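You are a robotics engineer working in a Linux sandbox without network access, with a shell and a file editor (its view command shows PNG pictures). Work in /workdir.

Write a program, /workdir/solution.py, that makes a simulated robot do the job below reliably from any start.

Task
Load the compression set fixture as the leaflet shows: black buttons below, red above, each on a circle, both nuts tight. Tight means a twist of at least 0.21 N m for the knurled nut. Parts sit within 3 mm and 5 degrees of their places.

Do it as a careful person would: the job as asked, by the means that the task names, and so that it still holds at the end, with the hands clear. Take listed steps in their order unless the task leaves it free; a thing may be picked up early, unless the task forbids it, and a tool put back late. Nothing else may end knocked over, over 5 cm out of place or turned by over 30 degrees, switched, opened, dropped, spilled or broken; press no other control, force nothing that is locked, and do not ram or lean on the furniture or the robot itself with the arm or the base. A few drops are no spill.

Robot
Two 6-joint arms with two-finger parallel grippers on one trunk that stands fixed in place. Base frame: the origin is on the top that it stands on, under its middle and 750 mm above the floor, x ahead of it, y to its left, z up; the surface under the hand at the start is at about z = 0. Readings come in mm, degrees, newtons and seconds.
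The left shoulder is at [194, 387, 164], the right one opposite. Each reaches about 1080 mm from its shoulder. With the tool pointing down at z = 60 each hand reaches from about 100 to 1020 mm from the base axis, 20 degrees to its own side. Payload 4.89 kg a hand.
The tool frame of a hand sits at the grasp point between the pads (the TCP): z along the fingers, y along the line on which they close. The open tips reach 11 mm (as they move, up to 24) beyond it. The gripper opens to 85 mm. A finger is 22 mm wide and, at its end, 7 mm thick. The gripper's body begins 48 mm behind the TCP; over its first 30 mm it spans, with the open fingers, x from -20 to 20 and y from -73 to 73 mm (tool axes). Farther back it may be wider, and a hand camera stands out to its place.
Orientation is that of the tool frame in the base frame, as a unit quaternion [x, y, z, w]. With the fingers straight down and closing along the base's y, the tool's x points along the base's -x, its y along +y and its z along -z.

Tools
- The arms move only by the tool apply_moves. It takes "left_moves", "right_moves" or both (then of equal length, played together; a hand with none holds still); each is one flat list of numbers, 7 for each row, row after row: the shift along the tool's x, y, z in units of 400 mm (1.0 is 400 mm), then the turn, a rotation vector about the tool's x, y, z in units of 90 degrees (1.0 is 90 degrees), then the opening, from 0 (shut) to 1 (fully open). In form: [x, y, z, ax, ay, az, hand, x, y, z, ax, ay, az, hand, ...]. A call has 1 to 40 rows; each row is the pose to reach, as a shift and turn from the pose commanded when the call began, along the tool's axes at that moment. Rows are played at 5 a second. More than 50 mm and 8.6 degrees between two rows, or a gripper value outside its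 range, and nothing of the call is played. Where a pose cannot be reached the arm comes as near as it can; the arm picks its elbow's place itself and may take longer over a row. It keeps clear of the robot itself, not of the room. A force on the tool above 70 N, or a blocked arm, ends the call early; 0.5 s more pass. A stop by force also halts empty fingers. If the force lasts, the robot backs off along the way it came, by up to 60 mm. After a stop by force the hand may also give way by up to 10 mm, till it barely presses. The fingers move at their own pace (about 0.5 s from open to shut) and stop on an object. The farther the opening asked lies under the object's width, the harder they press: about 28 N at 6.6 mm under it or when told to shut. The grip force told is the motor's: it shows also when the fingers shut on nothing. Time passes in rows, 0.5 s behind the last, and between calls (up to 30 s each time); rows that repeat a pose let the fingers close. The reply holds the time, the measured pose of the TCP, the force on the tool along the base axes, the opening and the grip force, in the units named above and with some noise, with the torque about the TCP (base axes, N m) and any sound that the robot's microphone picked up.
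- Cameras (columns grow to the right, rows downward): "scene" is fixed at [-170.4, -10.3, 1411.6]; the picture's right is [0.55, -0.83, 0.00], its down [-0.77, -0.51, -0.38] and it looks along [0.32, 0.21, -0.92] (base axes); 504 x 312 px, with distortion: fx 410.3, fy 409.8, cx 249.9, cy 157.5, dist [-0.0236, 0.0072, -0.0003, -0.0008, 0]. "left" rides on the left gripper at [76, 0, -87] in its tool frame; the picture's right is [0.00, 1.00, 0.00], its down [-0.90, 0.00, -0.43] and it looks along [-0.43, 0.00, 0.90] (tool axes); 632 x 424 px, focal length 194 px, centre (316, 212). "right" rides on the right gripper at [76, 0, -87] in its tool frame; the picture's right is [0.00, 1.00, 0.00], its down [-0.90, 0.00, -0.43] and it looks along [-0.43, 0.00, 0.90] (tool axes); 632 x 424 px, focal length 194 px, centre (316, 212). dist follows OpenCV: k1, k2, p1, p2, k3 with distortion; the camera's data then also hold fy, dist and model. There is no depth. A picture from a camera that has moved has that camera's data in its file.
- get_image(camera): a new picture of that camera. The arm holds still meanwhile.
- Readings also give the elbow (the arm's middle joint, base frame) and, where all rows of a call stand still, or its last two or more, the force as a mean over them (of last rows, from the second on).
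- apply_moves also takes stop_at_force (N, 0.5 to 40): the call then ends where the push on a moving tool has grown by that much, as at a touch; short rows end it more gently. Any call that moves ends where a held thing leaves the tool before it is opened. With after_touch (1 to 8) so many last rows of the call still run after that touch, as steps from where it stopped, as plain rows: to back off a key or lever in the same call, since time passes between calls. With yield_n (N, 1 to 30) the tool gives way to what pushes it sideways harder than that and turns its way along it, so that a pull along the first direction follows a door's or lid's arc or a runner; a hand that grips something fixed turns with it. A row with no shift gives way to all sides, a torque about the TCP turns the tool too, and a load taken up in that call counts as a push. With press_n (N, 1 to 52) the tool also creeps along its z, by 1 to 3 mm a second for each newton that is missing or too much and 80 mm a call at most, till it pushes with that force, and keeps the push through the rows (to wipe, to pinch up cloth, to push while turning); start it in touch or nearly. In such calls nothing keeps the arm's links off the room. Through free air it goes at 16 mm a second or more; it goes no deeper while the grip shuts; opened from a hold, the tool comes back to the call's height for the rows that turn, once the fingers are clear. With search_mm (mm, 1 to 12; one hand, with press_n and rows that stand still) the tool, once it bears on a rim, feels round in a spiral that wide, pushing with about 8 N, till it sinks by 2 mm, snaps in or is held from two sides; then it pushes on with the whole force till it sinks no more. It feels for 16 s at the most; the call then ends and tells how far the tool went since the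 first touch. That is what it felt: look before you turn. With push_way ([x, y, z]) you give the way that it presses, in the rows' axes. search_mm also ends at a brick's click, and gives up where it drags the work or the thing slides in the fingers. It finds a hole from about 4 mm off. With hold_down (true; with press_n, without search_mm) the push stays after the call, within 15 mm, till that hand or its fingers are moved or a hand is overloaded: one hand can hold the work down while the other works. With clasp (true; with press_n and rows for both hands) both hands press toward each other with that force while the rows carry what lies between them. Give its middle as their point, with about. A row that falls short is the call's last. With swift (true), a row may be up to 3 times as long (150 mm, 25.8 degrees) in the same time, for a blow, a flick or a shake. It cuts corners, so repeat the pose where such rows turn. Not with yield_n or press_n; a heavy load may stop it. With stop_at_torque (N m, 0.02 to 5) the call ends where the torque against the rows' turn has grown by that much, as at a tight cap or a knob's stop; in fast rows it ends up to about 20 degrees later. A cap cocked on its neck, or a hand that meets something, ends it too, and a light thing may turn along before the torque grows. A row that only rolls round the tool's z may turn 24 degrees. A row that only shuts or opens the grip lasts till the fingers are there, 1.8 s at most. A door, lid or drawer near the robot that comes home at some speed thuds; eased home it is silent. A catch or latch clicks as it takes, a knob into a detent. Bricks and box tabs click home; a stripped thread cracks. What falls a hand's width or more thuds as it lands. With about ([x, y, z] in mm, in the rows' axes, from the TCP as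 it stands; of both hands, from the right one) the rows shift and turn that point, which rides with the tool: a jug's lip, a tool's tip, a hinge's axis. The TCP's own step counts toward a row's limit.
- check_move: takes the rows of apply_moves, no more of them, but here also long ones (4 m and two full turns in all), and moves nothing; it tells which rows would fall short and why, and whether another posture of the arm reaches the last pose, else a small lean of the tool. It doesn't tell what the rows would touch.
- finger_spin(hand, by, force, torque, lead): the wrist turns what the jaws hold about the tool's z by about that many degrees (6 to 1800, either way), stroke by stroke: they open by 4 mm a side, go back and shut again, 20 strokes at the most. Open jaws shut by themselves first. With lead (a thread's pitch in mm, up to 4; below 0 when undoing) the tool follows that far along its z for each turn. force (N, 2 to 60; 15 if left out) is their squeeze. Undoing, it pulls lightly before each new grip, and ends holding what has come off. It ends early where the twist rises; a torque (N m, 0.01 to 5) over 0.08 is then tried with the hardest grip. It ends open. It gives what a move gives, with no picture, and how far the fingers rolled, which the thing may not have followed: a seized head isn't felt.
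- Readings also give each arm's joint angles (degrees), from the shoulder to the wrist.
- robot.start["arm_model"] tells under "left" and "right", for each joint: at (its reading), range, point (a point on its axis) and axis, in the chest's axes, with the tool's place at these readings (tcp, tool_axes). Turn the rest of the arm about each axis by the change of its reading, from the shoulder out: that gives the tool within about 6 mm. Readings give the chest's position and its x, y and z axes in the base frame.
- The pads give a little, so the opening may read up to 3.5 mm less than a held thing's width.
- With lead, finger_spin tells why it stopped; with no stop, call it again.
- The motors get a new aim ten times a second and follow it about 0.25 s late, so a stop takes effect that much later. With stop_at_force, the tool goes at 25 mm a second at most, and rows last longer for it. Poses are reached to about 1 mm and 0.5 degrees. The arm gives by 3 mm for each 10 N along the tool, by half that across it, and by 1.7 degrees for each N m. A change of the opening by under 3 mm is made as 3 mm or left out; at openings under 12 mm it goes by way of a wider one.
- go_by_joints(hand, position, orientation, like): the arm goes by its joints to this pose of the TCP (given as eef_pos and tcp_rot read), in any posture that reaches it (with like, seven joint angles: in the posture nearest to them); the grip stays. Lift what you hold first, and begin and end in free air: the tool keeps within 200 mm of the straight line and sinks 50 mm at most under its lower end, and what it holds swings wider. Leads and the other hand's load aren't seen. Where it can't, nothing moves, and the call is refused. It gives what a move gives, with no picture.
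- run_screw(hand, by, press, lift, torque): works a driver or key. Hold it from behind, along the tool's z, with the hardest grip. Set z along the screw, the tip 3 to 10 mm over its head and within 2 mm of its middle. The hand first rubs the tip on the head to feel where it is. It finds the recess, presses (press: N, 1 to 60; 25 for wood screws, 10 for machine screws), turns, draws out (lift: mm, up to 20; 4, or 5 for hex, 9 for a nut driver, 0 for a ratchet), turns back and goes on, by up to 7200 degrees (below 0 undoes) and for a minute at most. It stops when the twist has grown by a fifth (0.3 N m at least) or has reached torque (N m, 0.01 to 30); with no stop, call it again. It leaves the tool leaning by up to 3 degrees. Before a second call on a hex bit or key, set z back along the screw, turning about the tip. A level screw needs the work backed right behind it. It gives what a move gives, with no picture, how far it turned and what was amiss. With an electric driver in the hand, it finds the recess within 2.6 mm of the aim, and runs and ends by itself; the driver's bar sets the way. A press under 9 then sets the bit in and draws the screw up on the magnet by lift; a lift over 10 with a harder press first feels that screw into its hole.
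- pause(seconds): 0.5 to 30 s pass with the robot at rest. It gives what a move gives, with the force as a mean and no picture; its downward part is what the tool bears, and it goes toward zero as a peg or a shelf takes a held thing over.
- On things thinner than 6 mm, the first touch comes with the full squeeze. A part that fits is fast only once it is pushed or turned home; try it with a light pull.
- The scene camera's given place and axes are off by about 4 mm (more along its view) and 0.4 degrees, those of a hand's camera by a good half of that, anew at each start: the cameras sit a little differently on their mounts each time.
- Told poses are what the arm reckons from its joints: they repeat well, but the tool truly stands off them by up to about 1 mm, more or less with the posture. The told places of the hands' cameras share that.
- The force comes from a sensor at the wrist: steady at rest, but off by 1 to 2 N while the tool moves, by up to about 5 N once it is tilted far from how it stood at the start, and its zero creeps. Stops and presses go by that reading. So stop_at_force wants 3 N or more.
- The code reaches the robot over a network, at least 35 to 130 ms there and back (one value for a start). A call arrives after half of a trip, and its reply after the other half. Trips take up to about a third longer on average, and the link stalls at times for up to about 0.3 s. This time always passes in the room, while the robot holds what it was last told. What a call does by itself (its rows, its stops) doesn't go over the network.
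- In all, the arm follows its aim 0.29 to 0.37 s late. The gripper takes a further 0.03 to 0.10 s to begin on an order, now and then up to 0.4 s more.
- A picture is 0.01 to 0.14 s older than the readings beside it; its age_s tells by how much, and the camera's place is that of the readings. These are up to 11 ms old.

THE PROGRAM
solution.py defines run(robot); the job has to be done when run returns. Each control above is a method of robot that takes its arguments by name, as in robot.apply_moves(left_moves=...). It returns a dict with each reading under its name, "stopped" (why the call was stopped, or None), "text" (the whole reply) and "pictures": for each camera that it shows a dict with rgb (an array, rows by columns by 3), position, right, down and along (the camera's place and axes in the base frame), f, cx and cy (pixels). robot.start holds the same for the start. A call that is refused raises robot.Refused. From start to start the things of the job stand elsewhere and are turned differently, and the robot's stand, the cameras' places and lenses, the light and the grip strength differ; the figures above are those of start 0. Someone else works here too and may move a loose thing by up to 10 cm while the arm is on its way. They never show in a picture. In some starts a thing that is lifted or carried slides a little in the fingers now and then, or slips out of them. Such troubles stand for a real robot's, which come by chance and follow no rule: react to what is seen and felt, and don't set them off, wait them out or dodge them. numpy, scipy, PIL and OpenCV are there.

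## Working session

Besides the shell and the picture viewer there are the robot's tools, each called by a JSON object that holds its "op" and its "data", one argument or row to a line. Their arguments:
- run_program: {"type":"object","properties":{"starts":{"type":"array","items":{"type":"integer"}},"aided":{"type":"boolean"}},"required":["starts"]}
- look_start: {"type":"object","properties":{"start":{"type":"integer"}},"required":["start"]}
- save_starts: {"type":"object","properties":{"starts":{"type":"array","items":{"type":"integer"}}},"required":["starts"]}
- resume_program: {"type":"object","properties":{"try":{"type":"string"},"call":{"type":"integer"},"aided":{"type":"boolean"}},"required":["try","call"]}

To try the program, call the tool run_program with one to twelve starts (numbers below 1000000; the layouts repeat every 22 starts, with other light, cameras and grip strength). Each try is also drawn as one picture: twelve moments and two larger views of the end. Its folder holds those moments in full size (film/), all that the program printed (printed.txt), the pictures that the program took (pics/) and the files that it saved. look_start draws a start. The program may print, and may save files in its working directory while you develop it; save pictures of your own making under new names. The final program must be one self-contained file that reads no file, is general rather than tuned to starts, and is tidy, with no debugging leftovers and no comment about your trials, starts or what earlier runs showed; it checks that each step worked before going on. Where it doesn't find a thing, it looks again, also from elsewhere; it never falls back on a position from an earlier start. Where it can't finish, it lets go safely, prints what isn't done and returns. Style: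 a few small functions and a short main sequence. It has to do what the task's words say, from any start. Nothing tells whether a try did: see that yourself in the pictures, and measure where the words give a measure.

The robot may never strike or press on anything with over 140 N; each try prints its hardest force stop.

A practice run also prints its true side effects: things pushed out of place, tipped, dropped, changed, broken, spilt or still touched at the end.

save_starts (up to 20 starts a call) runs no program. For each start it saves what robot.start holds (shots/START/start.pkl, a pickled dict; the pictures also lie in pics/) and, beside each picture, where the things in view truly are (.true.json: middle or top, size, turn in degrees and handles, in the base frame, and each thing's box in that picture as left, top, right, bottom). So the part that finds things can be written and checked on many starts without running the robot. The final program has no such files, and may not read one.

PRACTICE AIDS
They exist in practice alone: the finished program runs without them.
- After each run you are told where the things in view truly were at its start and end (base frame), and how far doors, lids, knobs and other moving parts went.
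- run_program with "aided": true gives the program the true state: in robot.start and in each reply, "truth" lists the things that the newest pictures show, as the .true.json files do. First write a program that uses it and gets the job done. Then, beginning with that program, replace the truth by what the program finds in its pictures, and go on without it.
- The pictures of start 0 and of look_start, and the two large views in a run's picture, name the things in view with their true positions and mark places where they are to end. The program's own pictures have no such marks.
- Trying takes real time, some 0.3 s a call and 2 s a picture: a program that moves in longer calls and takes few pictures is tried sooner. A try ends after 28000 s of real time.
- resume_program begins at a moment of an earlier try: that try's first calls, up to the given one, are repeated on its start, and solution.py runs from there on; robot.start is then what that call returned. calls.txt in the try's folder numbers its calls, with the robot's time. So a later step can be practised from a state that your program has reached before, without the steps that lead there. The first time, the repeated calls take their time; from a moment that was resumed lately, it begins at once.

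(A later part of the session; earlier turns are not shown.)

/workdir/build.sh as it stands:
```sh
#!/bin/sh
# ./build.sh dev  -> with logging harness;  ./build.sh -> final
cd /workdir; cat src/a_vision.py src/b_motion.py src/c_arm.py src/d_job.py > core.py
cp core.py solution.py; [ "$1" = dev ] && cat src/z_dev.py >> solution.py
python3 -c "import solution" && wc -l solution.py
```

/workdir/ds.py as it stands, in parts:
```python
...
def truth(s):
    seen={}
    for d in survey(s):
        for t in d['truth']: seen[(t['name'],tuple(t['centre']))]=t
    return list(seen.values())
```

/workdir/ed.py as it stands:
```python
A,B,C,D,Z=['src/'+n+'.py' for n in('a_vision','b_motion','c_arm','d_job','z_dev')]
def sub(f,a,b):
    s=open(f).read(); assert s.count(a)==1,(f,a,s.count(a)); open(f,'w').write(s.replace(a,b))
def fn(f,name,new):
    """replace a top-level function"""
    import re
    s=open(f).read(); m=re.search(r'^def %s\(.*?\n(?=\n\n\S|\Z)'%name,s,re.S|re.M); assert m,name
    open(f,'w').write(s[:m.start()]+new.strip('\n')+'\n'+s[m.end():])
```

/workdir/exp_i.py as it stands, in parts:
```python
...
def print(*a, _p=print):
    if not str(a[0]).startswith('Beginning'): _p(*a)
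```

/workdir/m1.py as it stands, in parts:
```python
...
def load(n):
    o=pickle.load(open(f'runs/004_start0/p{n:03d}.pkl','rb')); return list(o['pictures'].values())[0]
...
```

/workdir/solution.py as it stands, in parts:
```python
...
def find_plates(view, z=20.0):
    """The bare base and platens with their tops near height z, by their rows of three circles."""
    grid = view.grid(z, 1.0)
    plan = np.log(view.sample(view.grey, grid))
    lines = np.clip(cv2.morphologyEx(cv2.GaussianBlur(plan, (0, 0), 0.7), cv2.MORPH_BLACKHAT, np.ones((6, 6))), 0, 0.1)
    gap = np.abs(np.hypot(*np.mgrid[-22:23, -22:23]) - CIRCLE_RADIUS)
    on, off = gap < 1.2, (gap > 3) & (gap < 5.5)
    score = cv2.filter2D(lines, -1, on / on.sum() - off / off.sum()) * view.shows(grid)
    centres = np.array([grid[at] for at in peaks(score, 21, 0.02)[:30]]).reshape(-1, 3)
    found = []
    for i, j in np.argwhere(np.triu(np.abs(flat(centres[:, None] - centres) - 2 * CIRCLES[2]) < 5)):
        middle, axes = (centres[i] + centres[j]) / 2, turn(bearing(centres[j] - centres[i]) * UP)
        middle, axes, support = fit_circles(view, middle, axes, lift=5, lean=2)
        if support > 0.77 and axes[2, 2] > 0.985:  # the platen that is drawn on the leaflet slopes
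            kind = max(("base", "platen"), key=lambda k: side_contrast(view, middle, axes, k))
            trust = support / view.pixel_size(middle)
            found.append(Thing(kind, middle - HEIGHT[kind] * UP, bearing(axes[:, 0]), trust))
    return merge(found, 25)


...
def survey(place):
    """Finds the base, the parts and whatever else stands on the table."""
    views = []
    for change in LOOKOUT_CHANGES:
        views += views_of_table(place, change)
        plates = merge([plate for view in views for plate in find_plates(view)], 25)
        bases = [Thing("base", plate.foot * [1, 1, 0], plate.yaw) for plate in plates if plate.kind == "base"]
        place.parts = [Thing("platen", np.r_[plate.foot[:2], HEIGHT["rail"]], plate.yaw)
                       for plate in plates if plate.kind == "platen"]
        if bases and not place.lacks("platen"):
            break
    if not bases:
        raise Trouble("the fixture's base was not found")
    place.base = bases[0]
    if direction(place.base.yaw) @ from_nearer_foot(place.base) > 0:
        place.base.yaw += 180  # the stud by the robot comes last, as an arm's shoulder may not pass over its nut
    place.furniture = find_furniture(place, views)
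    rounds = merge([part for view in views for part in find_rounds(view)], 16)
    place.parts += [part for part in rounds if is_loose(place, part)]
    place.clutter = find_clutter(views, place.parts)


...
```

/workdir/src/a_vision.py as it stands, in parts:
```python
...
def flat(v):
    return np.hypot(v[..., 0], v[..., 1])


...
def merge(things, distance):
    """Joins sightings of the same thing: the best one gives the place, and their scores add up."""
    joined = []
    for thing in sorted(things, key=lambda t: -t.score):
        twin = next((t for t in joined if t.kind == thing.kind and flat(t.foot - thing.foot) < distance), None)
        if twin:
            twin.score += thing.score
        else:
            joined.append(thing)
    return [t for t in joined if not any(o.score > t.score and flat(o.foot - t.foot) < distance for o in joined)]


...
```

```bash
cd /workdir && cp src_old13/a_vision.py src/a_vision.py && python3 - <<'E'
from ed import *
sub(A,'''        if support > 0.77 and axes[2, 2] > 0.985:  # the platen that is drawn on the leaflet slopes
''','''        if support > 0.77 and middle[2] > 3 and axes[2, 2] > 0.985:  # the platen that is drawn on the leaflet slopes
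''')
sub(D,'''                       for plate in plates if plate.kind == "platen"]
''','''                       for plate in plates if plate.kind == "platen"][:2]
''')
sub(A,'''    """Joins sightings of the same thing: the best one gives the place, and their scores add up."""''','''    """Joins sightings of the same thing, best first: the best one gives the place, and their scores add up."""''')
E
./build.sh && awk 'length>120{print FILENAME": "FNR}' solution.py; python3 -m pyflakes solution.py 2>&1 | head; cp places.pkl places_prev.pkl; time OMP_NUM_THREADS=1 python3 t12.py
```

```text
1518 solution.py
python3.13: No module named pyflakes
0 7.0s {'ring': 4, 'black': 3, 'red': 3, 'nut': 2, 'platen': 2} maxerr 133.6 platen z [np.float64(14.0), np.float64(14.0)] base yaw 90
1 6.4s {'ring': 4, 'black': 3, 'red': 3, 'nut': 2, 'platen': 2} maxerr 135.4 platen z [np.float64(14.0), np.float64(14.0)] base yaw 109
2 6.6s {'ring': 4, 'black': 3, 'red': 3, 'nut': 2, 'platen': 2} maxerr 133.4 platen z [np.float64(14.0), np.float64(14.0)] base yaw 90
3 6.5s {'ring': 4, 'black': 3, 'red': 3, 'nut': 2, 'platen': 2} maxerr 131.1 platen z [np.float64(14.0), np.float64(14.0)] base yaw 90
4 6.8s {'ring': 5, 'black': 3, 'red': 3, 'nut': 2, 'platen': 2} maxerr 139.3 platen z [np.float64(14.0), np.float64(14.0)] base yaw 90
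5 6.6s {'ring': 4, 'black': 3, 'red': 3, 'nut': 2, 'platen': 2} maxerr 130.4 platen z [np.float64(14.0), np.float64(14.0)] base yaw 89
6 6.9s {'ring': 4, 'black': 3, 'red': 3, 'nut': 2, 'platen': 2} maxerr 133.8 platen z [np.float64(14.0), np.float64(14.0)] base yaw 145
7 6.5s {'ring': 4, 'black': 3, 'red': 3, 'nut': 2, 'platen': 2} maxerr 131.5 platen z [np.float64(14.0), np.float64(14.0)] base yaw -155
8 6.6s {'ring': 4, 'black': 3, 'red': 3, 'nut': 2, 'platen': 2} maxerr 140.9 platen z [np.float64(14.0), np.float64(14.0)] base yaw -167
9 7.0s {'ring': 4, 'black': 3, 'red': 3, 'nut': 2, 'platen': 2} maxerr 136.8 platen z [np.float64(14.0), np.float64(14.0)] base yaw 93
10 6.6s {'ring': 4, 'black': 3, 'red': 3, 'nut': 2, 'platen': 2} maxerr 132.2 platen z [np.float64(14.0), np.float64(14.0)] base yaw 90
11 6.7s {'ring': 5, 'black': 3, 'red': 3, 'nut': 2, 'platen': 2} maxerr 134.6 platen z [np.float64(14.0), np.float64(14.0)] base yaw 191
12 6.5s {'ring': 4, 'black': 3, 'red': 3, 'nut': 2, 'platen': 2} maxerr 134.5 platen z [np.float64(14.0), np.float64(14.0)] base yaw 88
13 6.8s {'ring': 4, 'black': 3, 'red': 3, 'nut': 2, 'platen': 2} maxerr 137.0 platen z [np.float64(14.0), np.float64(14.0)] base yaw 105
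14 7.1s {'ring': 4, 'black': 3, 'red': 3, 'nut': 2, 'platen': 2} maxerr 134.9 platen z [np.float64(14.0), np.float64(14.0)] base yaw 90
15 7.1s {'ring': 4, 'black': 3, 'red': 3, 'nut': 2, 'platen': 2} maxerr 134.9 platen z [np.float64(14.0), np.float64(14.0)] base yaw 96
16 6.6s {'ring': 5, 'black': 3, 'red': 3, 'nut': 2, 'platen': 2} maxerr 138.5 platen z [np.float64(14.0), np.float64(14.0)] base yaw 90
17 6.5s {'ring': 4, 'black': 3, 'red': 3, 'nut': 2, 'platen': 2} maxerr 138.3 platen z [np.float64(14.0), np.float64(14.0)] base yaw 84
18 7.0s {'ring': 4, 'black': 3, 'red': 3, 'nut': 2, 'platen': 2} maxerr 134.8 platen z [np.float64(14.0), np.float64(14.0)] base yaw 90
19 6.9s {'ring': 4, 'black': 3, 'red': 3, 'nut': 2, 'platen': 2} maxerr 138.9 platen z [np.float64(14.0), np.float64(14.0)] base yaw 90
20 6.9s {'ring': 4, 'black': 3, 'red': 3, 'nut': 2, 'platen': 2} maxerr 137.9 platen z [np.float64(14.0), np.float64(14.0)] base yaw 90
21 7.2s {'ring': 4, 'black': 3, 'red': 3, 'nut': 3, 'platen': 2} maxerr 266.0 platen z [np.float64(14.0), np.float64(14.0)] base yaw 90
real	2m29.354s
user	2m24.818s
sys	0m1.613s
```

```bash
cd /workdir && cat > t61.py <<'E'
from t12 import *
PL=pickle.load(open('places.pkl','rb'))
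for s in range(22):
    base,parts,furn,cl=PL[s]; T=truth(s)
    for p in parts:
        e=min(flat(p.foot-x['centre']) for x in T)
        if e>6 and p.kind not in('tube','shell'): print(s,p.kind,p.foot,round(p.score,2),round(e), 'near:',sorted((round(flat(p.foot-q.foot)),q.kind) for q in parts if q is not p)[:3], [round(q.score,2) for q in parts if q.kind==p.kind])
    print(s,'tubes',sum(p.kind=='tube' for p in parts),'shells',sum(p.kind=='shell' for p in parts),end=' | ')
E
python3 t61.py; cat ds.py
```

```text
0 tubes 3 shells 3 | 1 nut [403.7 394.4   0. ] 1.48 10 near: [(49, 'ring'), (70, 'ring'), (79, 'red')] [np.float64(1.48), np.float64(0.83)]
1 tubes 3 shells 3 | 2 tubes 3 shells 3 | 3 tubes 3 shells 3 | 4 ring [ 315.6 -117.     0. ] 0.07 88 near: [(20, 'tube'), (52, 'tube'), (80, 'shell')] [np.float64(2.38), np.float64(2.48), np.float64(1.79), np.float64(1.06), np.float64(0.07)]
4 tubes 3 shells 3 | 5 tubes 3 shells 3 | 6 tubes 3 shells 3 | 7 tubes 3 shells 3 | 8 ring [448.3   3.5   0. ] 1.17 6 near: [(132, 'red'), (150, 'red'), (172, 'nut')] [np.float64(2.49), np.float64(0.73), np.float64(2.16), np.float64(1.17)]
8 tubes 3 shells 3 | 9 tubes 3 shells 3 | 10 tubes 3 shells 3 | 11 ring [313.8 533.8   0. ] 0.12 83 near: [(91, 'platen'), (98, 'platen'), (105, 'nut')] [np.float64(2.67), np.float64(2.62), np.float64(2.44), np.float64(0.63), np.float64(0.12)]
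11 tubes 3 shells 3 | 12 tubes 3 shells 3 | 13 tubes 3 shells 3 | 14 tubes 3 shells 3 | 15 ring [455.8 192.5   0. ] 1.04 7 near: [(77, 'ring'), (106, 'black'), (117, 'red')] [np.float64(2.12), np.float64(2.09), np.float64(0.83), np.float64(1.04)]
15 tubes 3 shells 3 | 16 ring [411.5 367.7   0. ] 2.52 7 near: [(84, 'ring'), (116, 'red'), (160, 'platen')] [np.float64(3.56), np.float64(2.42), np.float64(2.52), np.float64(0.72), np.float64(0.1)]
16 black [447.1  43.5   0. ] 0.89 7 near: [(103, 'black'), (111, 'nut'), (143, 'red')] [np.float64(1.02), np.float64(0.89), np.float64(0.99)]
16 nut [533. -27.   0.] 0.45 7 near: [(111, 'black'), (197, 'black'), (246, 'red')] [np.float64(1.03), np.float64(0.45)]
16 ring [360.6 434.4   0. ] 0.1 83 near: [(84, 'ring'), (92, 'platen'), (101, 'platen')] [np.float64(3.56), np.float64(2.42), np.float64(2.52), np.float64(0.72), np.float64(0.1)]
16 tubes 3 shells 3 | 17 nut [192.5 441.5   0. ] 1.26 7 near: [(161, 'black'), (206, 'platen'), (214, 'platen')] [np.float64(1.25), np.float64(1.26)]
17 tubes 3 shells 3 | 18 tubes 3 shells 3 | 19 tubes 3 shells 3 | 20 tubes 3 shells 3 | 21 nut [870.5 134.    0. ] 0.06 266 near: [(427, 'ring'), (450, 'ring'), (480, 'red')] [np.float64(1.07), np.float64(1.43), np.float64(0.06)]
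21 tubes 3 shells 3 | import pickle,numpy as np,glob
def survey(s): return pickle.load(open(f'runs/00{5 if s<11 else 6}_start{s}/data.pkl','rb'))
def truth(s):
    seen={}
    for d in survey(s):
        for t in d['truth']: seen[(t['name'],tuple(t['centre']))]=t
    return list(seen.values())
```

```bash
cd /workdir && ./build.sh && cp solution.py final_v3.py && rm -rf src_old14 && cp -r src src_old14 && grep -n "open(\|pickle\|truth" solution.py
```

```text
1518 solution.py
```

{"op": "run_program", "data": {
  "starts": [253,298,259,261,263,243]
}}

```text
start 253: the program ran to its end; ended at 1215 s after 647 calls; force stops 0; side effects: none; picture: runs/055_start253/film.png
truly, at the start (base frame, mm): fixture base middle [250.0, 276.0, 34.0], turned -169.0 degrees; set button middle [235.0, 381.0, 6.0], turned -152.0 degrees; set button middle [368.0, 179.0, 6.0], turned -117.0 degrees; set button middle [256.0, 63.0, 6.0], turned -77.0 degrees; spacer ring middle [392.0, 405.0, 5.0], turned 49.0 degrees; spacer ring middle [394.0, 265.0, 5.0], turned -70.0 degrees; platen middle [253.0, 604.0, 18.0], turned -76.0 degrees; set button middle [476.0, 72.0, 6.0], turned -49.0 degrees; set button middle [405.0, 100.0, 6.0], turned 14.0 degrees; set button middle [311.0, 141.0, 6.0], turned 114.0 degrees; spacer ring middle [627.0, 207.0, 5.0], turned -30.0 degrees; spacer ring middle [303.0, 365.0, 5.0], turned -70.0 degrees; platen middle [346.0, 628.0, 18.0], turned -76.0 degrees; knurled nut middle [273.0, 439.0, 9.0], turned -128.0 degrees; knurled nut middle [460.0, 228.0, 9.0], turned -108.0 degrees; rubber charge middle [380.0, -52.0, 6.0], turned -94.0 degrees
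truly, at the end (base frame, mm): fixture base middle [250.0, 275.0, 34.0], turned -169.0 degrees; platen middle [250.0, 275.0, 53.0], turned 11.0 degrees; platen middle [250.0, 275.0, 33.0], turned 11.0 degrees; knurled nut middle [175.0, 261.0, 66.0], turned 70.0 degrees; knurled nut middle [325.0, 290.0, 66.0], turned -110.0 degrees; guide pin middle [415.0, -226.0, 50.0], turned -90.0 degrees; leaflet middle [599.0, -360.0, 133.0], turned -90.0 degrees; core pin middle [415.0, -278.0, 26.0], turned -90.0 degrees; core pin middle [415.0, -330.0, 26.0], turned -90.0 degrees; guide pin middle [415.0, -434.0, 50.0], turned -90.0 degrees; core pin middle [415.0, -382.0, 26.0], turned -90.0 degrees; pin block middle [415.0, -330.0, 10.0], turned -90.0 degrees; mould base middle [290.0, -330.0, 12.0], turned -90.0 degrees; rubber charge middle [380.0, -140.0, 6.0], turned -85.0 degrees; inner tube middle [310.0, -165.0, 12.0], turned -90.0 degrees; inner tube middle [310.0, -97.0, 12.0], turned -90.0 degrees
The fixture is loaded, and its nuts bore 0.53 and 0.51 N m.

start 298: the program ran to its end; ended at 1202 s after 662 calls; force stops 0; side effects: none; picture: runs/055_start298/film.png
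truly, at the start (base frame, mm): fixture base middle [150.0, 72.0, 34.0], turned 88.0 degrees; set button middle [230.0, -57.0, 6.0], turned 67.0 degrees; set button middle [426.0, 8.0, 6.0], turned -158.0 degrees; set button middle [316.0, 43.0, 6.0], turned 65.0 degrees; spacer ring middle [232.0, 273.0, 5.0], turned -75.0 degrees; spacer ring middle [303.0, 282.0, 5.0], turned 63.0 degrees; platen middle [262.0, 559.0, 18.0], turned -123.0 degrees; set button middle [189.0, 355.0, 6.0], turned 31.0 degrees; set button middle [264.0, 201.0, 6.0], turned 138.0 degrees; set button middle [324.0, 182.0, 6.0], turned -163.0 degrees; spacer ring middle [365.0, 126.0, 5.0], turned -166.0 degrees; spacer ring middle [389.0, 56.0, 5.0], turned -89.0 degrees; platen middle [343.0, 507.0, 18.0], turned -123.0 degrees; knurled nut middle [126.0, 228.0, 9.0], turned 49.0 degrees; knurled nut middle [309.0, 373.0, 9.0], turned 46.0 degrees; plate rest middle [302.0, 533.0, 7.0], turned -123.0 degrees
truly, at the end (base frame, mm): fixture base middle [149.0, 73.0, 34.0], turned 88.0 degrees; platen middle [150.0, 73.0, 53.0], turned 88.0 degrees; platen middle [149.0, 72.0, 33.0], turned 88.0 degrees; knurled nut middle [153.0, 149.0, 67.0], turned -86.0 degrees; knurled nut middle [146.0, -3.0, 66.0], turned -31.0 degrees; guide pin middle [415.0, -326.0, 50.0], turned -90.0 degrees; core pin middle [415.0, -378.0, 26.0], turned -90.0 degrees; leaflet middle [599.0, -460.0, 133.0], turned -90.0 degrees; rubber charge middle [380.0, -240.0, 6.0], turned -85.0 degrees; core pin middle [415.0, -430.0, 26.0], turned -90.0 degrees; inner tube middle [310.0, -265.0, 12.0], turned -90.0 degrees; pin block middle [415.0, -430.0, 10.0], turned -90.0 degrees; inner tube middle [310.0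, -197.0, 12.0], turned -90.0 degrees; rubber charge middle [380.0, -152.0, 6.0], turned -94.0 degrees; core pin middle [415.0, -482.0, 26.0], turned -90.0 degrees; guide pin middle [415.0, -534.0, 50.0], turned -90.0 degrees
Beginning a step anew, as a ring did not stay in the hand.
The fixture is loaded, and its nuts bore 0.47 and 0.33 N m.

start 259: the program ran to its end; ended at 1194 s after 638 calls; force stops 0; side effects: none; picture: runs/055_start259/film.png
truly, at the start (base frame, mm): fixture base middle [311.0, 358.0, 34.0], turned -96.0 degrees; set button middle [214.0, 283.0, 6.0], turned 16.0 degrees; set button middle [475.0, 84.0, 6.0], turned -9.0 degrees; set button middle [255.0, 204.0, 6.0], turned 145.0 degrees; spacer ring middle [458.0, 206.0, 5.0], turned 1.0 degrees; spacer ring middle [446.0, 467.0, 5.0], turned -148.0 degrees; platen middle [253.0, 647.0, 18.0], turned -124.0 degrees; set button middle [318.0, 29.0, 6.0], turned 164.0 degrees; set button middle [535.0, 36.0, 6.0], turned 23.0 degrees; set button middle [240.0, 140.0, 6.0], turned 112.0 degrees; spacer ring middle [83.0, 90.0, 5.0], turned -136.0 degrees; spacer ring middle [292.0, 109.0, 5.0], turned -34.0 degrees; platen middle [333.0, 593.0, 18.0], turned -124.0 degrees; knurled nut middle [435.0, 367.0, 9.0], turned 121.0 degrees; knurled nut middle [199.0, 442.0, 9.0], turned -122.0 degrees; inner tube middle [310.0, -29.0, 12.0], turned -90.0 degrees
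truly, at the end (base frame, mm): fixture base middle [311.0, 358.0, 34.0], turned -96.0 degrees; spacer ring middle [303.0, 282.0, 22.0], turned -139.0 degrees; platen middle [311.0, 357.0, 54.0], turned -96.0 degrees; spacer ring middle [303.0, 282.0, 42.0], turned -97.0 degrees; platen middle [311.0, 357.0, 33.0], turned -96.0 degrees; knurled nut middle [303.0, 282.0, 67.0], turned 2.0 degrees; knurled nut middle [319.0, 433.0, 67.0], turned 139.0 degrees; guide pin middle [415.0, -226.0, 50.0], turned -90.0 degrees; leaflet middle [599.0, -360.0, 133.0], turned -90.0 degrees; core pin middle [415.0, -278.0, 26.0], turned -90.0 degrees; core pin middle [415.0, -330.0, 26.0], turned -90.0 degrees; guide pin middle [415.0, -434.0, 50.0], turned -90.0 degrees; core pin middle [415.0, -382.0, 26.0], turned -90.0 degrees; pin block middle [415.0, -330.0, 10.0], turned -90.0 degrees; mould base middle [290.0, -330.0, 12.0], turned -90.0 degrees; rubber charge middle [380.0, -140.0, 6.0], turned -85.0 degrees
Beginning a step anew, as a ring did not stay in the hand.
The fixture is loaded, and its nuts bore 0.30 and 0.40 N m.

start 261: the program ran to its end; ended at 1243 s after 640 calls; force stops 0; side effects: none; picture: runs/055_start261/film.png
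truly, at the start (base frame, mm): fixture base middle [290.0, 345.0, 34.0], turned -90.0 degrees; set button middle [125.0, 320.0, 6.0], turned 176.0 degrees; set button middle [370.0, 262.0, 6.0], turned -60.0 degrees; set button middle [135.0, 196.0, 6.0], turned -105.0 degrees; spacer ring middle [467.0, 350.0, 5.0], turned -166.0 degrees; spacer ring middle [522.0, 12.0, 5.0], turned -97.0 degrees; platen middle [291.0, 643.0, 18.0], turned -109.0 degrees; set button middle [299.0, 61.0, 6.0], turned 109.0 degrees; set button middle [388.0, 138.0, 6.0], turned -60.0 degrees; set button middle [348.0, 87.0, 6.0], turned -88.0 degrees; spacer ring middle [162.0, 371.0, 5.0], turned 158.0 degrees; spacer ring middle [128.0, 98.0, 5.0], turned -100.0 degrees; platen middle [382.0, 612.0, 18.0], turned -109.0 degrees; knurled nut middle [316.0, 177.0, 9.0], turned -111.0 degrees; knurled nut middle [409.0, 425.0, 9.0], turned 17.0 degrees; plate rest middle [337.0, 628.0, 7.0], turned -109.0 degrees
truly, at the end (base frame, mm): fixture base middle [288.0, 345.0, 34.0], turned -90.0 degrees; set button middle [289.0, 386.0, 23.0], turned 146.0 degrees; set button middle [288.0, 305.0, 23.0], turned 29.0 degrees; set button middle [288.0, 346.0, 23.0], turned -105.0 degrees; spacer ring middle [288.0, 270.0, 22.0], turned 133.0 degrees; spacer ring middle [289.0, 421.0, 22.0], turned -68.0 degrees; platen middle [289.0, 345.0, 33.0], turned -90.0 degrees; set button middle [289.0, 345.0, 43.0], turned 145.0 degrees; set button middle [289.0, 304.0, 43.0], turned -46.0 degrees; set button middle [289.0, 385.0, 43.0], turned -74.0 degrees; spacer ring middle [288.0, 421.0, 42.0], turned 102.0 degrees; spacer ring middle [288.0, 269.0, 42.0], turned -40.0 degrees; platen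 middle [289.0, 346.0, 53.0], turned -90.0 degrees; knurled nut middle [288.0, 421.0, 67.0], turned -171.0 degrees; knurled nut middle [288.0, 269.0, 66.0], turned 158.0 degrees; guide pin middle [415.0, -226.0, 50.0], turned -90.0 degrees
The fixture is loaded, and its nuts bore 0.29 and 0.46 N m.

start 263: the program ran to its end; ended at 1336 s after 762 calls; force stops 0; side effects: none; picture: runs/055_start263/film.png
truly, at the start (base frame, mm): fixture base middle [290.0, 245.0, 34.0], turned -90.0 degrees; set button middle [180.0, 77.0, 6.0], turned 99.0 degrees; set button middle [160.0, 313.0, 6.0], turned 48.0 degrees; set button middle [349.0, 85.0, 6.0], turned 3.0 degrees; spacer ring middle [468.0, 287.0, 5.0], turned -62.0 degrees; spacer ring middle [270.0, 112.0, 5.0], turned -146.0 degrees; platen middle [332.0, 507.0, 18.0], turned -91.0 degrees; set button middle [400.0, 238.0, 6.0], turned -35.0 degrees; set button middle [372.0, 311.0, 6.0], turned -149.0 degrees; set button middle [303.0, -52.0, 6.0], turned 47.0 degrees; spacer ring middle [270.0, 408.0, 5.0], turned -9.0 degrees; spacer ring middle [419.0, 136.0, 5.0], turned 64.0 degrees; platen middle [428.0, 506.0, 18.0], turned -91.0 degrees; knurled nut middle [265.0, 41.0, 9.0], turned -71.0 degrees; knurled nut middle [191.0, 448.0, 9.0], turned -137.0 degrees; inner tube middle [310.0, -129.0, 12.0], turned -90.0 degrees
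truly, at the end (base frame, mm): fixture base middle [290.0, 245.0, 34.0], turned -90.0 degrees; spacer ring middle [289.0, 169.0, 42.0], turned -102.0 degrees; platen middle [291.0, 245.0, 53.0], turned 90.0 degrees; platen middle [290.0, 245.0, 33.0], turned 90.0 degrees; knurled nut middle [290.0, 321.0, 66.0], turned 129.0 degrees; knurled nut middle [290.0, 169.0, 66.0], turned -26.0 degrees; guide pin middle [415.0, -326.0, 50.0], turned -90.0 degrees; core pin middle [415.0, -378.0, 26.0], turned -90.0 degrees; leaflet middle [599.0, -460.0, 133.0], turned -90.0 degrees; rubber charge middle [380.0, -240.0, 6.0], turned -85.0 degrees; core pin middle [415.0, -430.0, 26.0], turned -90.0 degrees; inner tube middle [310.0, -265.0, 12.0], turned -90.0 degrees; pin block middle [415.0, -430.0, 10.0], turned -90.0 degrees; inner tube middle [310.0, -197.0, 12.0], turned -90.0 degrees; rubber charge middle [380.0, -152.0, 6.0], turned -94.0 degrees; core pin middle [415.0, -482.0, 26.0], turned -90.0 degrees
Beginning a step anew, as a red did not stay in the hand.
Beginning a step anew, as a platen did not stay in the hand.
Beginning a step anew, as a nut did not stay in the hand.
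Beginning a step anew, as something is in the fingers' way.
Beginning a step anew, as no nut lay within easy reach.
Beginning a step anew, as a nut had fallen over.
The fixture is loaded, and its nuts bore 0.36 and 0.29 N m.

start 243: the program ran to its end; ended at 1317 s after 795 calls; force stops 0; side effects: none; picture: runs/055_start243/film.png
truly, at the start (base frame, mm): fixture base middle [211.0, 367.0, 34.0], turned -71.0 degrees; set button middle [216.0, 87.0, 6.0], turned -178.0 degrees; set button middle [556.0, 132.0, 6.0], turned -134.0 degrees; set button middle [335.0, 73.0, 6.0], turned 136.0 degrees; spacer ring middle [456.0, 346.0, 5.0], turned -46.0 degrees; spacer ring middle [450.0, 415.0, 5.0], turned 100.0 degrees; platen middle [214.0, 606.0, 18.0], turned -86.0 degrees; set button middle [331.0, 374.0, 6.0], turned 153.0 degrees; set button middle [114.0, 220.0, 6.0], turned 178.0 degrees; set button middle [401.0, 116.0, 6.0], turned 115.0 degrees; spacer ring middle [223.0, 219.0, 5.0], turned 27.0 degrees; spacer ring middle [384.0, 177.0, 5.0], turned -74.0 degrees; platen middle [310.0, 613.0, 18.0], turned -86.0 degrees; knurled nut middle [399.0, 403.0, 9.0], turned -88.0 degrees; knurled nut middle [434.0, 515.0, 9.0], turned -151.0 degrees; rubber charge middle [380.0, -52.0, 6.0], turned -94.0 degrees
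truly, at the end (base frame, mm): fixture base middle [212.0, 367.0, 34.0], turned -72.0 degrees; set button middle [212.0, 367.0, 23.0], turned -115.0 degrees; set button middle [200.0, 405.0, 23.0], turned -71.0 degrees; set button middle [224.0, 329.0, 23.0], turned -147.0 degrees; spacer ring middle [189.0, 439.0, 42.0], turned 47.0 degrees; spacer ring middle [235.0, 295.0, 22.0], turned 17.0 degrees; platen middle [212.0, 367.0, 54.0], turned 108.0 degrees; set button middle [212.0, 367.0, 43.0], turned -129.0 degrees; set button middle [201.0, 405.0, 44.0], turned -149.0 degrees; set button middle [225.0, 329.0, 43.0], turned 58.0 degrees; spacer ring middle [235.0, 295.0, 42.0], turned -86.0 degrees; platen middle [212.0, 367.0, 33.0], turned 108.0 degrees; knurled nut middle [235.0, 295.0, 66.0], turned 116.0 degrees; knurled nut middle [189.0, 439.0, 67.0], turned -169.0 degrees; leaflet middle [606.0, 403.0, 133.0], turned -89.0 degrees; guide pin middle [415.0, -226.0, 50.0], turned -90.0 degrees
Beginning a step anew, as a nut did not stay in the hand.
Beginning a step anew, as there is no room to turn a nut.
Beginning a step anew, as there is no room to turn a nut.
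Beginning a step anew, as there is no room to turn a nut.
The fixture is loaded, and its nuts bore 0.39 and 0.37 N m.
```

```bash
cd /workdir && cat side3.py && python3 side3.py a 055_start253 055_start298 055_start259 055_start263
```

```text
# last picture of each try, upright, brightened and enlarged -> v/a.png
import sys,glob,cv2,numpy as np
ims=[]
for d in sys.argv[2:]:
    f=sorted(glob.glob(f'runs/{d}/pics/*_[lr]*.png'),key=lambda f:int(f.split('/')[-1].split('_')[0]))[-1]
    im=cv2.imread(f)[150:226,206:426][::-1,::-1]; im=(255*np.clip(im/200.,0,1)**.55).astype(np.uint8)
    im=cv2.resize(im,None,fx=6,fy=6,interpolation=cv2.INTER_CUBIC)
    cv2.putText(im,d,(5,22),0,.7,(0,0,255),2); ims.append(im)
cv2.imwrite(f'v/{sys.argv[1]}.png',np.vstack(ims))
```

View /workdir/v/a.png

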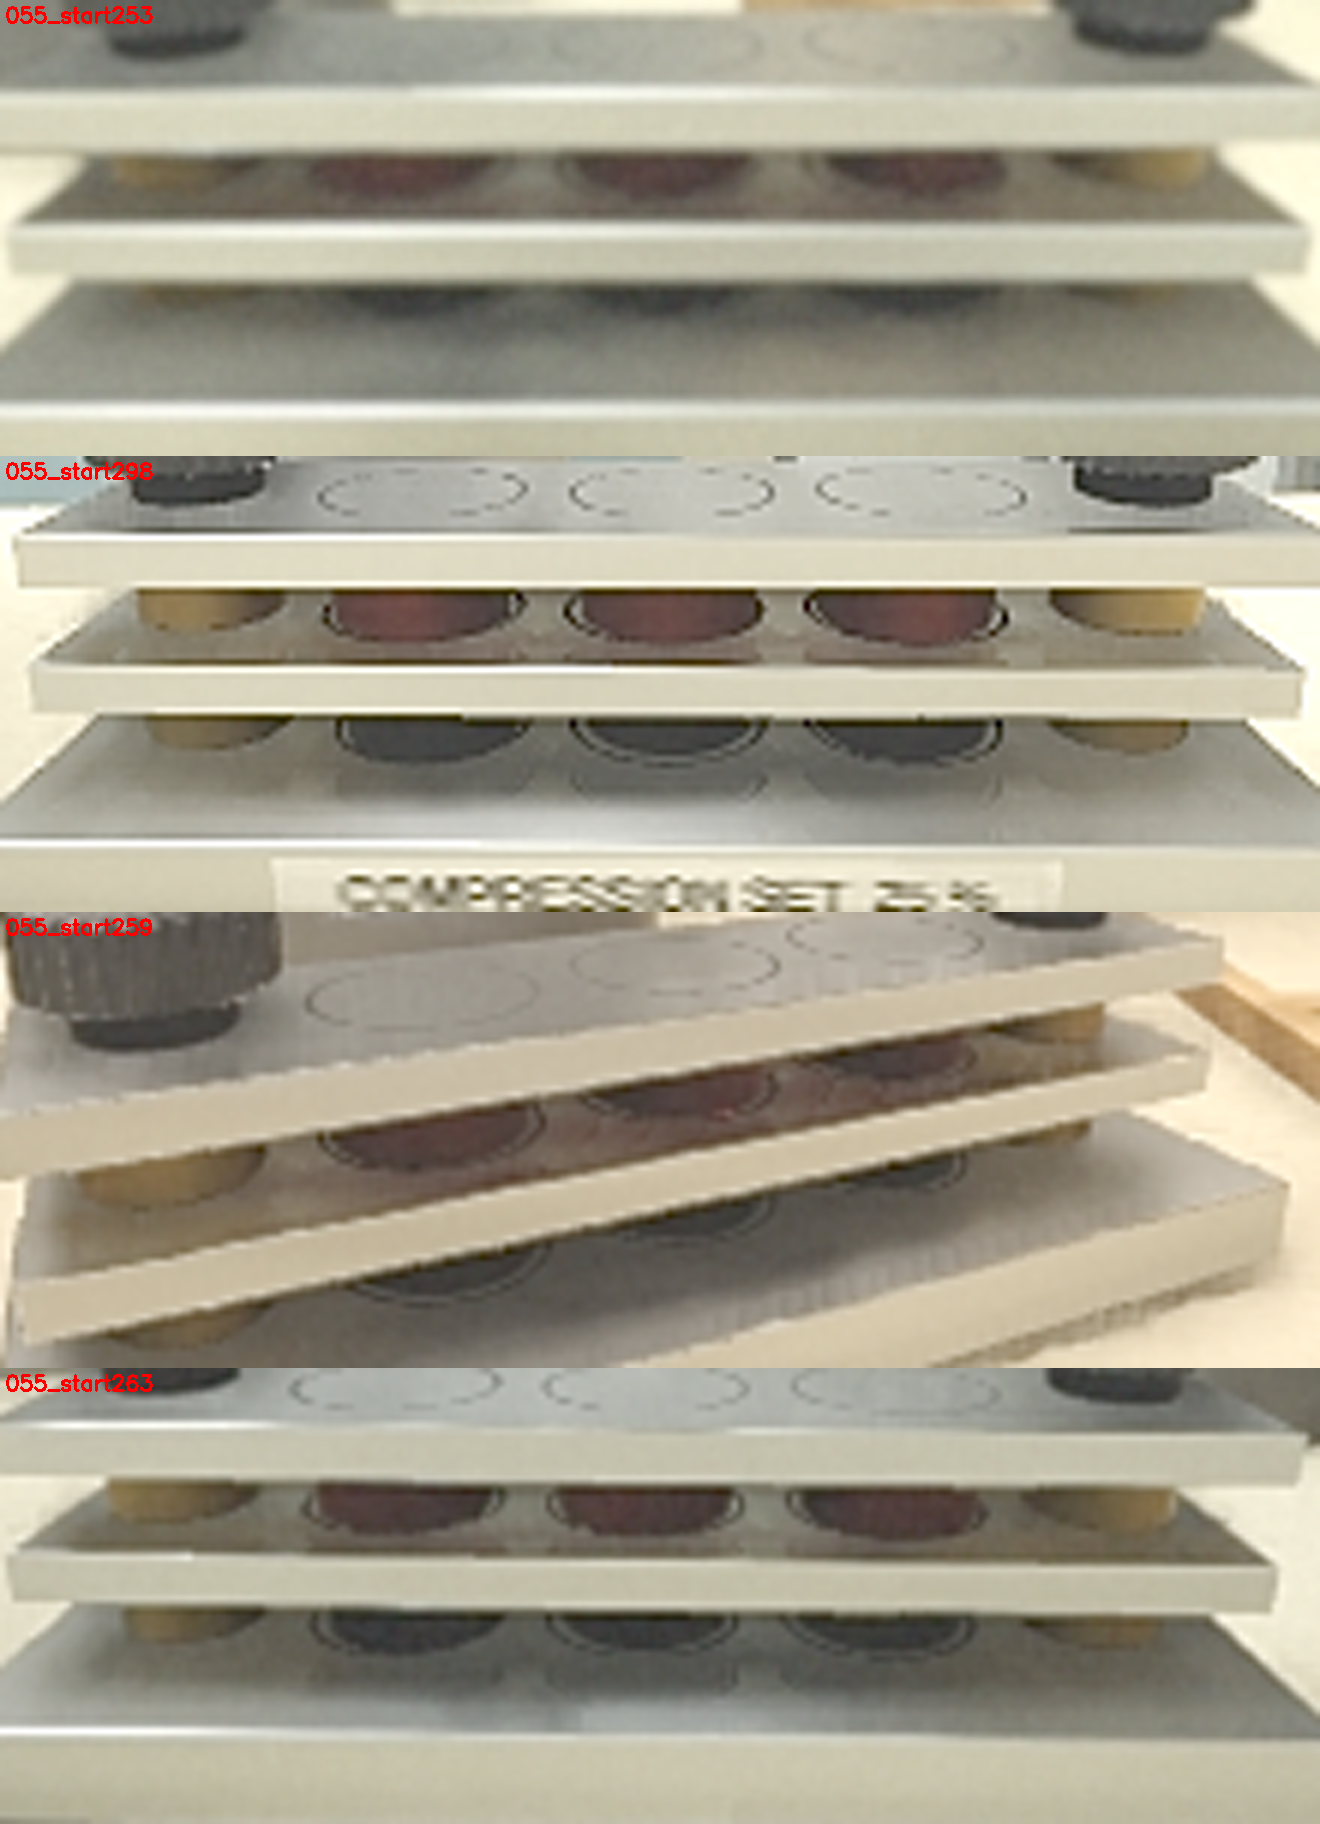

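```bash
cd /workdir && cmp solution.py final_v3.py
```

```text
(no output)
```

{"op": "run_program", "data": {
  "starts": [244,246,248,250,257,258]
}}

```text
start 244: the program ran to its end; ended at 1149 s after 643 calls; force stops 0; side effects: none; picture: runs/056_start244/film.png
truly, at the start (base frame, mm): fixture base middle [290.0, 245.0, 34.0], turned -90.0 degrees; set button middle [341.0, -44.0, 6.0], turned 47.0 degrees; set button middle [521.0, 16.0, 6.0], turned 5.0 degrees; set button middle [461.0, -47.0, 6.0], turned 64.0 degrees; spacer ring middle [195.0, 133.0, 5.0], turned 127.0 degrees; spacer ring middle [422.0, 239.0, 5.0], turned 60.0 degrees; platen middle [331.0, 509.0, 18.0], turned -104.0 degrees; set button middle [263.0, 80.0, 6.0], turned 136.0 degrees; set button middle [151.0, 71.0, 6.0], turned 89.0 degrees; set button middle [178.0, 254.0, 6.0], turned -21.0 degrees; spacer ring middle [364.0, 333.0, 5.0], turned 127.0 degrees; spacer ring middle [445.0, 170.0, 5.0], turned -179.0 degrees; platen middle [424.0, 487.0, 18.0], turned -104.0 degrees; knurled nut middle [198.0, 394.0, 9.0], turned -61.0 degrees; knurled nut middle [418.0, 67.0, 9.0], turned 160.0 degrees; plate rest middle [378.0, 498.0, 7.0], turned -104.0 degrees
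truly, at the end (base frame, mm): fixture base middle [289.0, 245.0, 34.0], turned -90.0 degrees; spacer ring middle [289.0, 169.0, 42.0], turned 143.0 degrees; platen middle [289.0, 246.0, 53.0], turned 90.0 degrees; platen middle [289.0, 245.0, 33.0], turned 90.0 degrees; knurled nut middle [289.0, 321.0, 66.0], turned 85.0 degrees; knurled nut middle [289.0, 169.0, 67.0], turned 142.0 degrees; guide pin middle [415.0, -326.0, 50.0], turned -90.0 degrees; core pin middle [415.0, -378.0, 26.0], turned -90.0 degrees; leaflet middle [599.0, -460.0, 133.0], turned -90.0 degrees; rubber charge middle [380.0, -240.0, 6.0], turned -85.0 degrees; core pin middle [415.0, -430.0, 26.0], turned -90.0 degrees; inner tube middle [310.0, -265.0, 12.0], turned -90.0 degrees; pin block middle [415.0, -430.0, 10.0], turned -90.0 degrees; inner tube middle [310.0, -197.0, 12.0], turned -90.0 degrees; rubber charge middle [380.0, -152.0, 6.0], turned -94.0 degrees; core pin middle [415.0, -482.0, 26.0], turned -90.0 degrees
The fixture is loaded, and its nuts bore 0.36 and 0.42 N m.

start 246: the program ran to its end; ended at 1241 s after 678 calls; force stops 0; side effects: none; picture: runs/056_start246/film.png
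truly, at the start (base frame, mm): fixture base middle [290.0, 345.0, 34.0], turned -90.0 degrees; set button middle [162.0, 359.0, 6.0], turned -145.0 degrees; set button middle [110.0, 179.0, 6.0], turned 32.0 degrees; set button middle [295.0, 123.0, 6.0], turned -175.0 degrees; spacer ring middle [362.0, 538.0, 5.0], turned -94.0 degrees; spacer ring middle [352.0, 76.0, 5.0], turned 144.0 degrees; platen middle [189.0, 631.0, 18.0], turned -95.0 degrees; set button middle [384.0, 155.0, 6.0], turned -104.0 degrees; set button middle [284.0, 492.0, 6.0], turned 88.0 degrees; set button middle [140.0, 11.0, 6.0], turned -112.0 degrees; spacer ring middle [400.0, 298.0, 5.0], turned 107.0 degrees; spacer ring middle [286.0, 183.0, 5.0], turned 51.0 degrees; platen middle [285.0, 623.0, 18.0], turned -95.0 degrees; knurled nut middle [375.0, 209.0, 9.0], turned -153.0 degrees; knurled nut middle [494.0, 67.0, 9.0], turned 166.0 degrees; rubber charge middle [380.0, -52.0, 6.0], turned -94.0 degrees
truly, at the end (base frame, mm): fixture base middle [288.0, 345.0, 34.0], turned -90.0 degrees; set button middle [288.0, 385.0, 23.0], turned 154.0 degrees; set button middle [288.0, 345.0, 23.0], turned 48.0 degrees; set button middle [288.0, 304.0, 23.0], turned 137.0 degrees; spacer ring middle [289.0, 269.0, 22.0], turned 117.0 degrees; platen middle [288.0, 344.0, 33.0], turned 90.0 degrees; set button middle [287.0, 304.0, 43.0], turned -133.0 degrees; set button middle [288.0, 384.0, 43.0], turned 13.0 degrees; set button middle [288.0, 345.0, 43.0], turned -109.0 degrees; spacer ring middle [289.0, 420.0, 42.0], turned -149.0 degrees; spacer ring middle [288.0, 269.0, 42.0], turned 51.0 degrees; platen middle [288.0, 344.0, 53.0], turned -90.0 degrees; knurled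 nut middle [289.0, 269.0, 67.0], turned 64.0 degrees; knurled nut middle [288.0, 421.0, 66.0], turned 41.0 degrees; guide pin middle [415.0, -226.0, 50.0], turned -90.0 degrees; leaflet middle [599.0, -360.0, 133.0], turned -90.0 degrees
Beginning a step anew, as a black did not stay in the hand.
Beginning a step anew, as a red did not stay in the hand.
The fixture is loaded, and its nuts bore 0.41 and 0.34 N m.

start 248: the program ran to its end; ended at 1194 s after 635 calls; force stops 0; side effects: none; picture: runs/056_start248/film.png
truly, at the start (base frame, mm): fixture base middle [309.0, 326.0, 34.0], turned 145.0 degrees; set button middle [416.0, 45.0, 6.0], turned 88.0 degrees; set button middle [153.0, 227.0, 6.0], turned 41.0 degrees; set button middle [194.0, 94.0, 6.0], turned 83.0 degrees; spacer ring middle [459.0, 454.0, 5.0], turned 173.0 degrees; spacer ring middle [452.0, 272.0, 5.0], turned -94.0 degrees; platen middle [217.0, 638.0, 18.0], turned -102.0 degrees; set button middle [515.0, 131.0, 6.0], turned -61.0 degrees; set button middle [15.0, 262.0, 6.0], turned 33.0 degrees; set button middle [338.0, 173.0, 6.0], turned 173.0 degrees; spacer ring middle [260.0, 160.0, 5.0], turned 102.0 degrees; spacer ring middle [226.0, 48.0, 5.0], turned -76.0 degrees; platen middle [311.0, 618.0, 18.0], turned -102.0 degrees; knurled nut middle [412.0, 97.0, 9.0], turned 25.0 degrees; knurled nut middle [452.0, 514.0, 9.0], turned 98.0 degrees; leaflet middle [594.0, 385.0, 133.0], turned -89.0 degrees
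truly, at the end (base frame, mm): fixture base middle [309.0, 325.0, 34.0], turned 145.0 degrees; platen middle [309.0, 325.0, 33.0], turned 145.0 degrees; platen middle [309.0, 325.0, 54.0], turned 145.0 degrees; knurled nut middle [371.0, 282.0, 67.0], turned 90.0 degrees; knurled nut middle [247.0, 369.0, 66.0], turned 78.0 degrees; guide pin middle [415.0, -226.0, 50.0], turned -90.0 degrees; leaflet middle [599.0, -360.0, 133.0], turned -90.0 degrees; core pin middle [415.0, -278.0, 26.0], turned -90.0 degrees; core pin middle [415.0, -330.0, 26.0], turned -90.0 degrees; guide pin middle [415.0, -434.0, 50.0], turned -90.0 degrees; core pin middle [415.0, -382.0, 26.0], turned -90.0 degrees; pin block middle [415.0, -330.0, 10.0], turned -90.0 degrees; mould base middle [290.0, -330.0, 12.0], turned -90.0 degrees; rubber charge middle [380.0, -140.0, 6.0], turned -85.0 degrees; inner tube middle [310.0, -165.0, 12.0], turned -90.0 degrees
Beginning a step anew, as a platen did not stay in the hand.
The fixture is loaded, and its nuts bore 0.47 and 0.55 N m.

start 250: the program ran to its end; ended at 1196 s after 731 calls; force stops 0; side effects: none; picture: runs/056_start250/film.png
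truly, at the start (base frame, mm): fixture base middle [138.0, 194.0, 34.0], turned 13.0 degrees; set button middle [448.0, 186.0, 6.0], turned -99.0 degrees; set button middle [235.0, 65.0, 6.0], turned -131.0 degrees; set button middle [114.0, 88.0, 6.0], turned 92.0 degrees; spacer ring middle [425.0, 261.0, 5.0], turned 73.0 degrees; spacer ring middle [147.0, 31.0, 5.0], turned 85.0 degrees; platen middle [205.0, 420.0, 18.0], turned -82.0 degrees; set button middle [311.0, 61.0, 6.0], turned 136.0 degrees; set button middle [583.0, 12.0, 6.0], turned 131.0 degrees; set button middle [224.0, -41.0, 6.0], turned -80.0 degrees; spacer ring middle [451.0, 9.0, 5.0], turned 121.0 degrees; spacer ring middle [352.0, 240.0, 5.0], turned 76.0 degrees; platen middle [300.0, 433.0, 18.0], turned -82.0 degrees; knurled nut middle [409.0, 419.0, 9.0], turned 30.0 degrees; knurled nut middle [348.0, 143.0, 9.0], turned 75.0 degrees; plate rest middle [253.0, 426.0, 7.0], turned -82.0 degrees
truly, at the end (base frame, mm): fixture base middle [138.0, 193.0, 34.0], turned 13.0 degrees; set button middle [139.0, 193.0, 23.0], turned -101.0 degrees; set button middle [178.0, 202.0, 23.0], turned -43.0 degrees; set button middle [99.0, 183.0, 23.0], turned -45.0 degrees; spacer ring middle [213.0, 209.0, 22.0], turned 86.0 degrees; spacer ring middle [65.0, 176.0, 42.0], turned 69.0 degrees; platen middle [138.0, 192.0, 54.0], turned 13.0 degrees; set button middle [176.0, 200.0, 43.0], turned 73.0 degrees; set button middle [138.0, 192.0, 43.0], turned -97.0 degrees; spacer ring middle [65.0, 176.0, 22.0], turned -135.0 degrees; platen middle [138.0, 192.0, 33.0], turned -167.0 degrees; knurled nut middle [64.0, 176.0, 66.0], turned -116.0 degrees; knurled nut middle [212.0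, 209.0, 67.0], turned 39.0 degrees; guide pin middle [415.0, -326.0, 50.0], turned -90.0 degrees; core pin middle [415.0, -378.0, 26.0], turned -90.0 degrees; leaflet middle [599.0, -460.0, 133.0], turned -90.0 degrees
Beginning a step anew, as a ring did not stay in the hand.
Beginning a step anew, as a ring did not stay in the hand.
Beginning a step anew, as a red did not stay in the hand.
Beginning a step anew, as a platen cannot be reached.
Beginning a step anew, as a platen lies too near the robot to be lifted.
The fixture is loaded, and its nuts bore 0.37 and 0.50 N m.

start 257: the program ran to its end; ended at 1140 s after 578 calls; force stops 0; side effects: none; picture: runs/056_start257/film.png
truly, at the start (base frame, mm): fixture base middle [240.0, 206.0, 34.0], turned 96.0 degrees; set button middle [128.0, -68.0, 6.0], turned -62.0 degrees; set button middle [327.0, 178.0, 6.0], turned -71.0 degrees; set button middle [383.0, 115.0, 6.0], turned -166.0 degrees; spacer ring middle [291.0, 58.0, 5.0], turned 80.0 degrees; spacer ring middle [544.0, 66.0, 5.0], turned 103.0 degrees; platen middle [244.0, 610.0, 18.0], turned -116.0 degrees; set button middle [107.0, 295.0, 6.0], turned -117.0 degrees; set button middle [357.0, 260.0, 6.0], turned -48.0 degrees; set button middle [347.0, 40.0, 6.0], turned 96.0 degrees; spacer ring middle [378.0, 173.0, 5.0], turned 178.0 degrees; spacer ring middle [455.0, 186.0, 5.0], turned -39.0 degrees; platen middle [330.0, 568.0, 18.0], turned -116.0 degrees; knurled nut middle [405.0, 371.0, 9.0], turned -45.0 degrees; knurled nut middle [439.0, 499.0, 9.0], turned -98.0 degrees; plate rest middle [287.0, 589.0, 7.0], turned -116.0 degrees
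truly, at the end (base frame, mm): fixture base middle [239.0, 206.0, 34.0], turned 96.0 degrees; platen middle [239.0, 205.0, 54.0], turned 96.0 degrees; platen middle [239.0, 205.0, 33.0], turned 96.0 degrees; knurled nut middle [248.0, 130.0, 67.0], turned -30.0 degrees; knurled nut middle [231.0, 281.0, 67.0], turned -161.0 degrees; guide pin middle [415.0, -276.0, 50.0], turned -90.0 degrees; leaflet middle [599.0, -410.0, 133.0], turned -90.0 degrees; core pin middle [415.0, -328.0, 26.0], turned -90.0 degrees; core pin middle [415.0, -380.0, 26.0], turned -90.0 degrees; core pin middle [415.0, -432.0, 26.0], turned -90.0 degrees; pin block middle [415.0, -380.0, 10.0], turned -90.0 degrees; guide pin middle [415.0, -484.0, 50.0], turned -90.0 degrees; rubber charge middle [380.0, -190.0, 6.0], turned -85.0 degrees; inner tube middle [310.0, -215.0, 12.0], turned -90.0 degrees; mould base middle [290.0, -380.0, 12.0], turned -90.0 degrees; inner tube middle [310.0, -147.0, 12.0], turned -90.0 degrees
The fixture is loaded, and its nuts bore 0.30 and 0.32 N m.

start 258: the program ran to its end; ended at 1080 s after 620 calls; force stops 0; side effects: none; picture: runs/056_start258/film.png
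truly, at the start (base frame, mm): fixture base middle [290.0, 245.0, 34.0], turned -90.0 degrees; set button middle [441.0, 150.0, 6.0], turned -31.0 degrees; set button middle [452.0, 48.0, 6.0], turned 94.0 degrees; set button middle [169.0, -34.0, 6.0], turned -88.0 degrees; spacer ring middle [219.0, 79.0, 5.0], turned 28.0 degrees; spacer ring middle [177.0, 346.0, 5.0], turned 31.0 degrees; platen middle [306.0, 508.0, 18.0], turned -78.0 degrees; set button middle [402.0, 256.0, 6.0], turned -26.0 degrees; set button middle [310.0, 72.0, 6.0], turned 180.0 degrees; set button middle [151.0, 199.0, 6.0], turned 130.0 degrees; spacer ring middle [416.0, 373.0, 5.0], turned 93.0 degrees; spacer ring middle [99.0, -50.0, 5.0], turned 130.0 degrees; platen middle [400.0, 528.0, 18.0], turned -78.0 degrees; knurled nut middle [224.0, 21.0, 9.0], turned -58.0 degrees; knurled nut middle [539.0, -24.0, 9.0], turned -167.0 degrees; leaflet middle [595.0, 263.0, 133.0], turned -90.0 degrees
truly, at the end (base frame, mm): fixture base middle [291.0, 245.0, 34.0], turned -90.0 degrees; platen middle [290.0, 246.0, 53.0], turned 90.0 degrees; set button middle [291.0, 246.0, 43.0], turned -11.0 degrees; set button middle [290.0, 206.0, 43.0], turned 130.0 degrees; spacer ring middle [291.0, 170.0, 42.0], turned -125.0 degrees; platen middle [291.0, 246.0, 33.0], turned 90.0 degrees; knurled nut middle [291.0, 169.0, 67.0], turned 160.0 degrees; knurled nut middle [291.0, 321.0, 66.0], turned -150.0 degrees; guide pin middle [415.0, -326.0, 50.0], turned -90.0 degrees; core pin middle [415.0, -378.0, 26.0], turned -90.0 degrees; leaflet middle [599.0, -460.0, 133.0], turned -90.0 degrees; rubber charge middle [380.0, -240.0, 6.0], turned -85.0 degrees; core pin middle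 [415.0, -430.0, 26.0], turned -90.0 degrees; inner tube middle [310.0, -265.0, 12.0], turned -90.0 degrees; pin block middle [415.0, -430.0, 10.0], turned -90.0 degrees; inner tube middle [310.0, -197.0, 12.0], turned -90.0 degrees
Beginning a step anew, as a ring did not stay in the hand.
Beginning a step anew, as a ring is not where it was.
The fixture is loaded, and its nuts bore 0.30 and 0.35 N m.
```

```bash
cd /workdir && python3 side3.py a 056_start244 056_start248 056_start250 && python3 side3.py b 056_start257 056_start258
```

```text
(no output)
```

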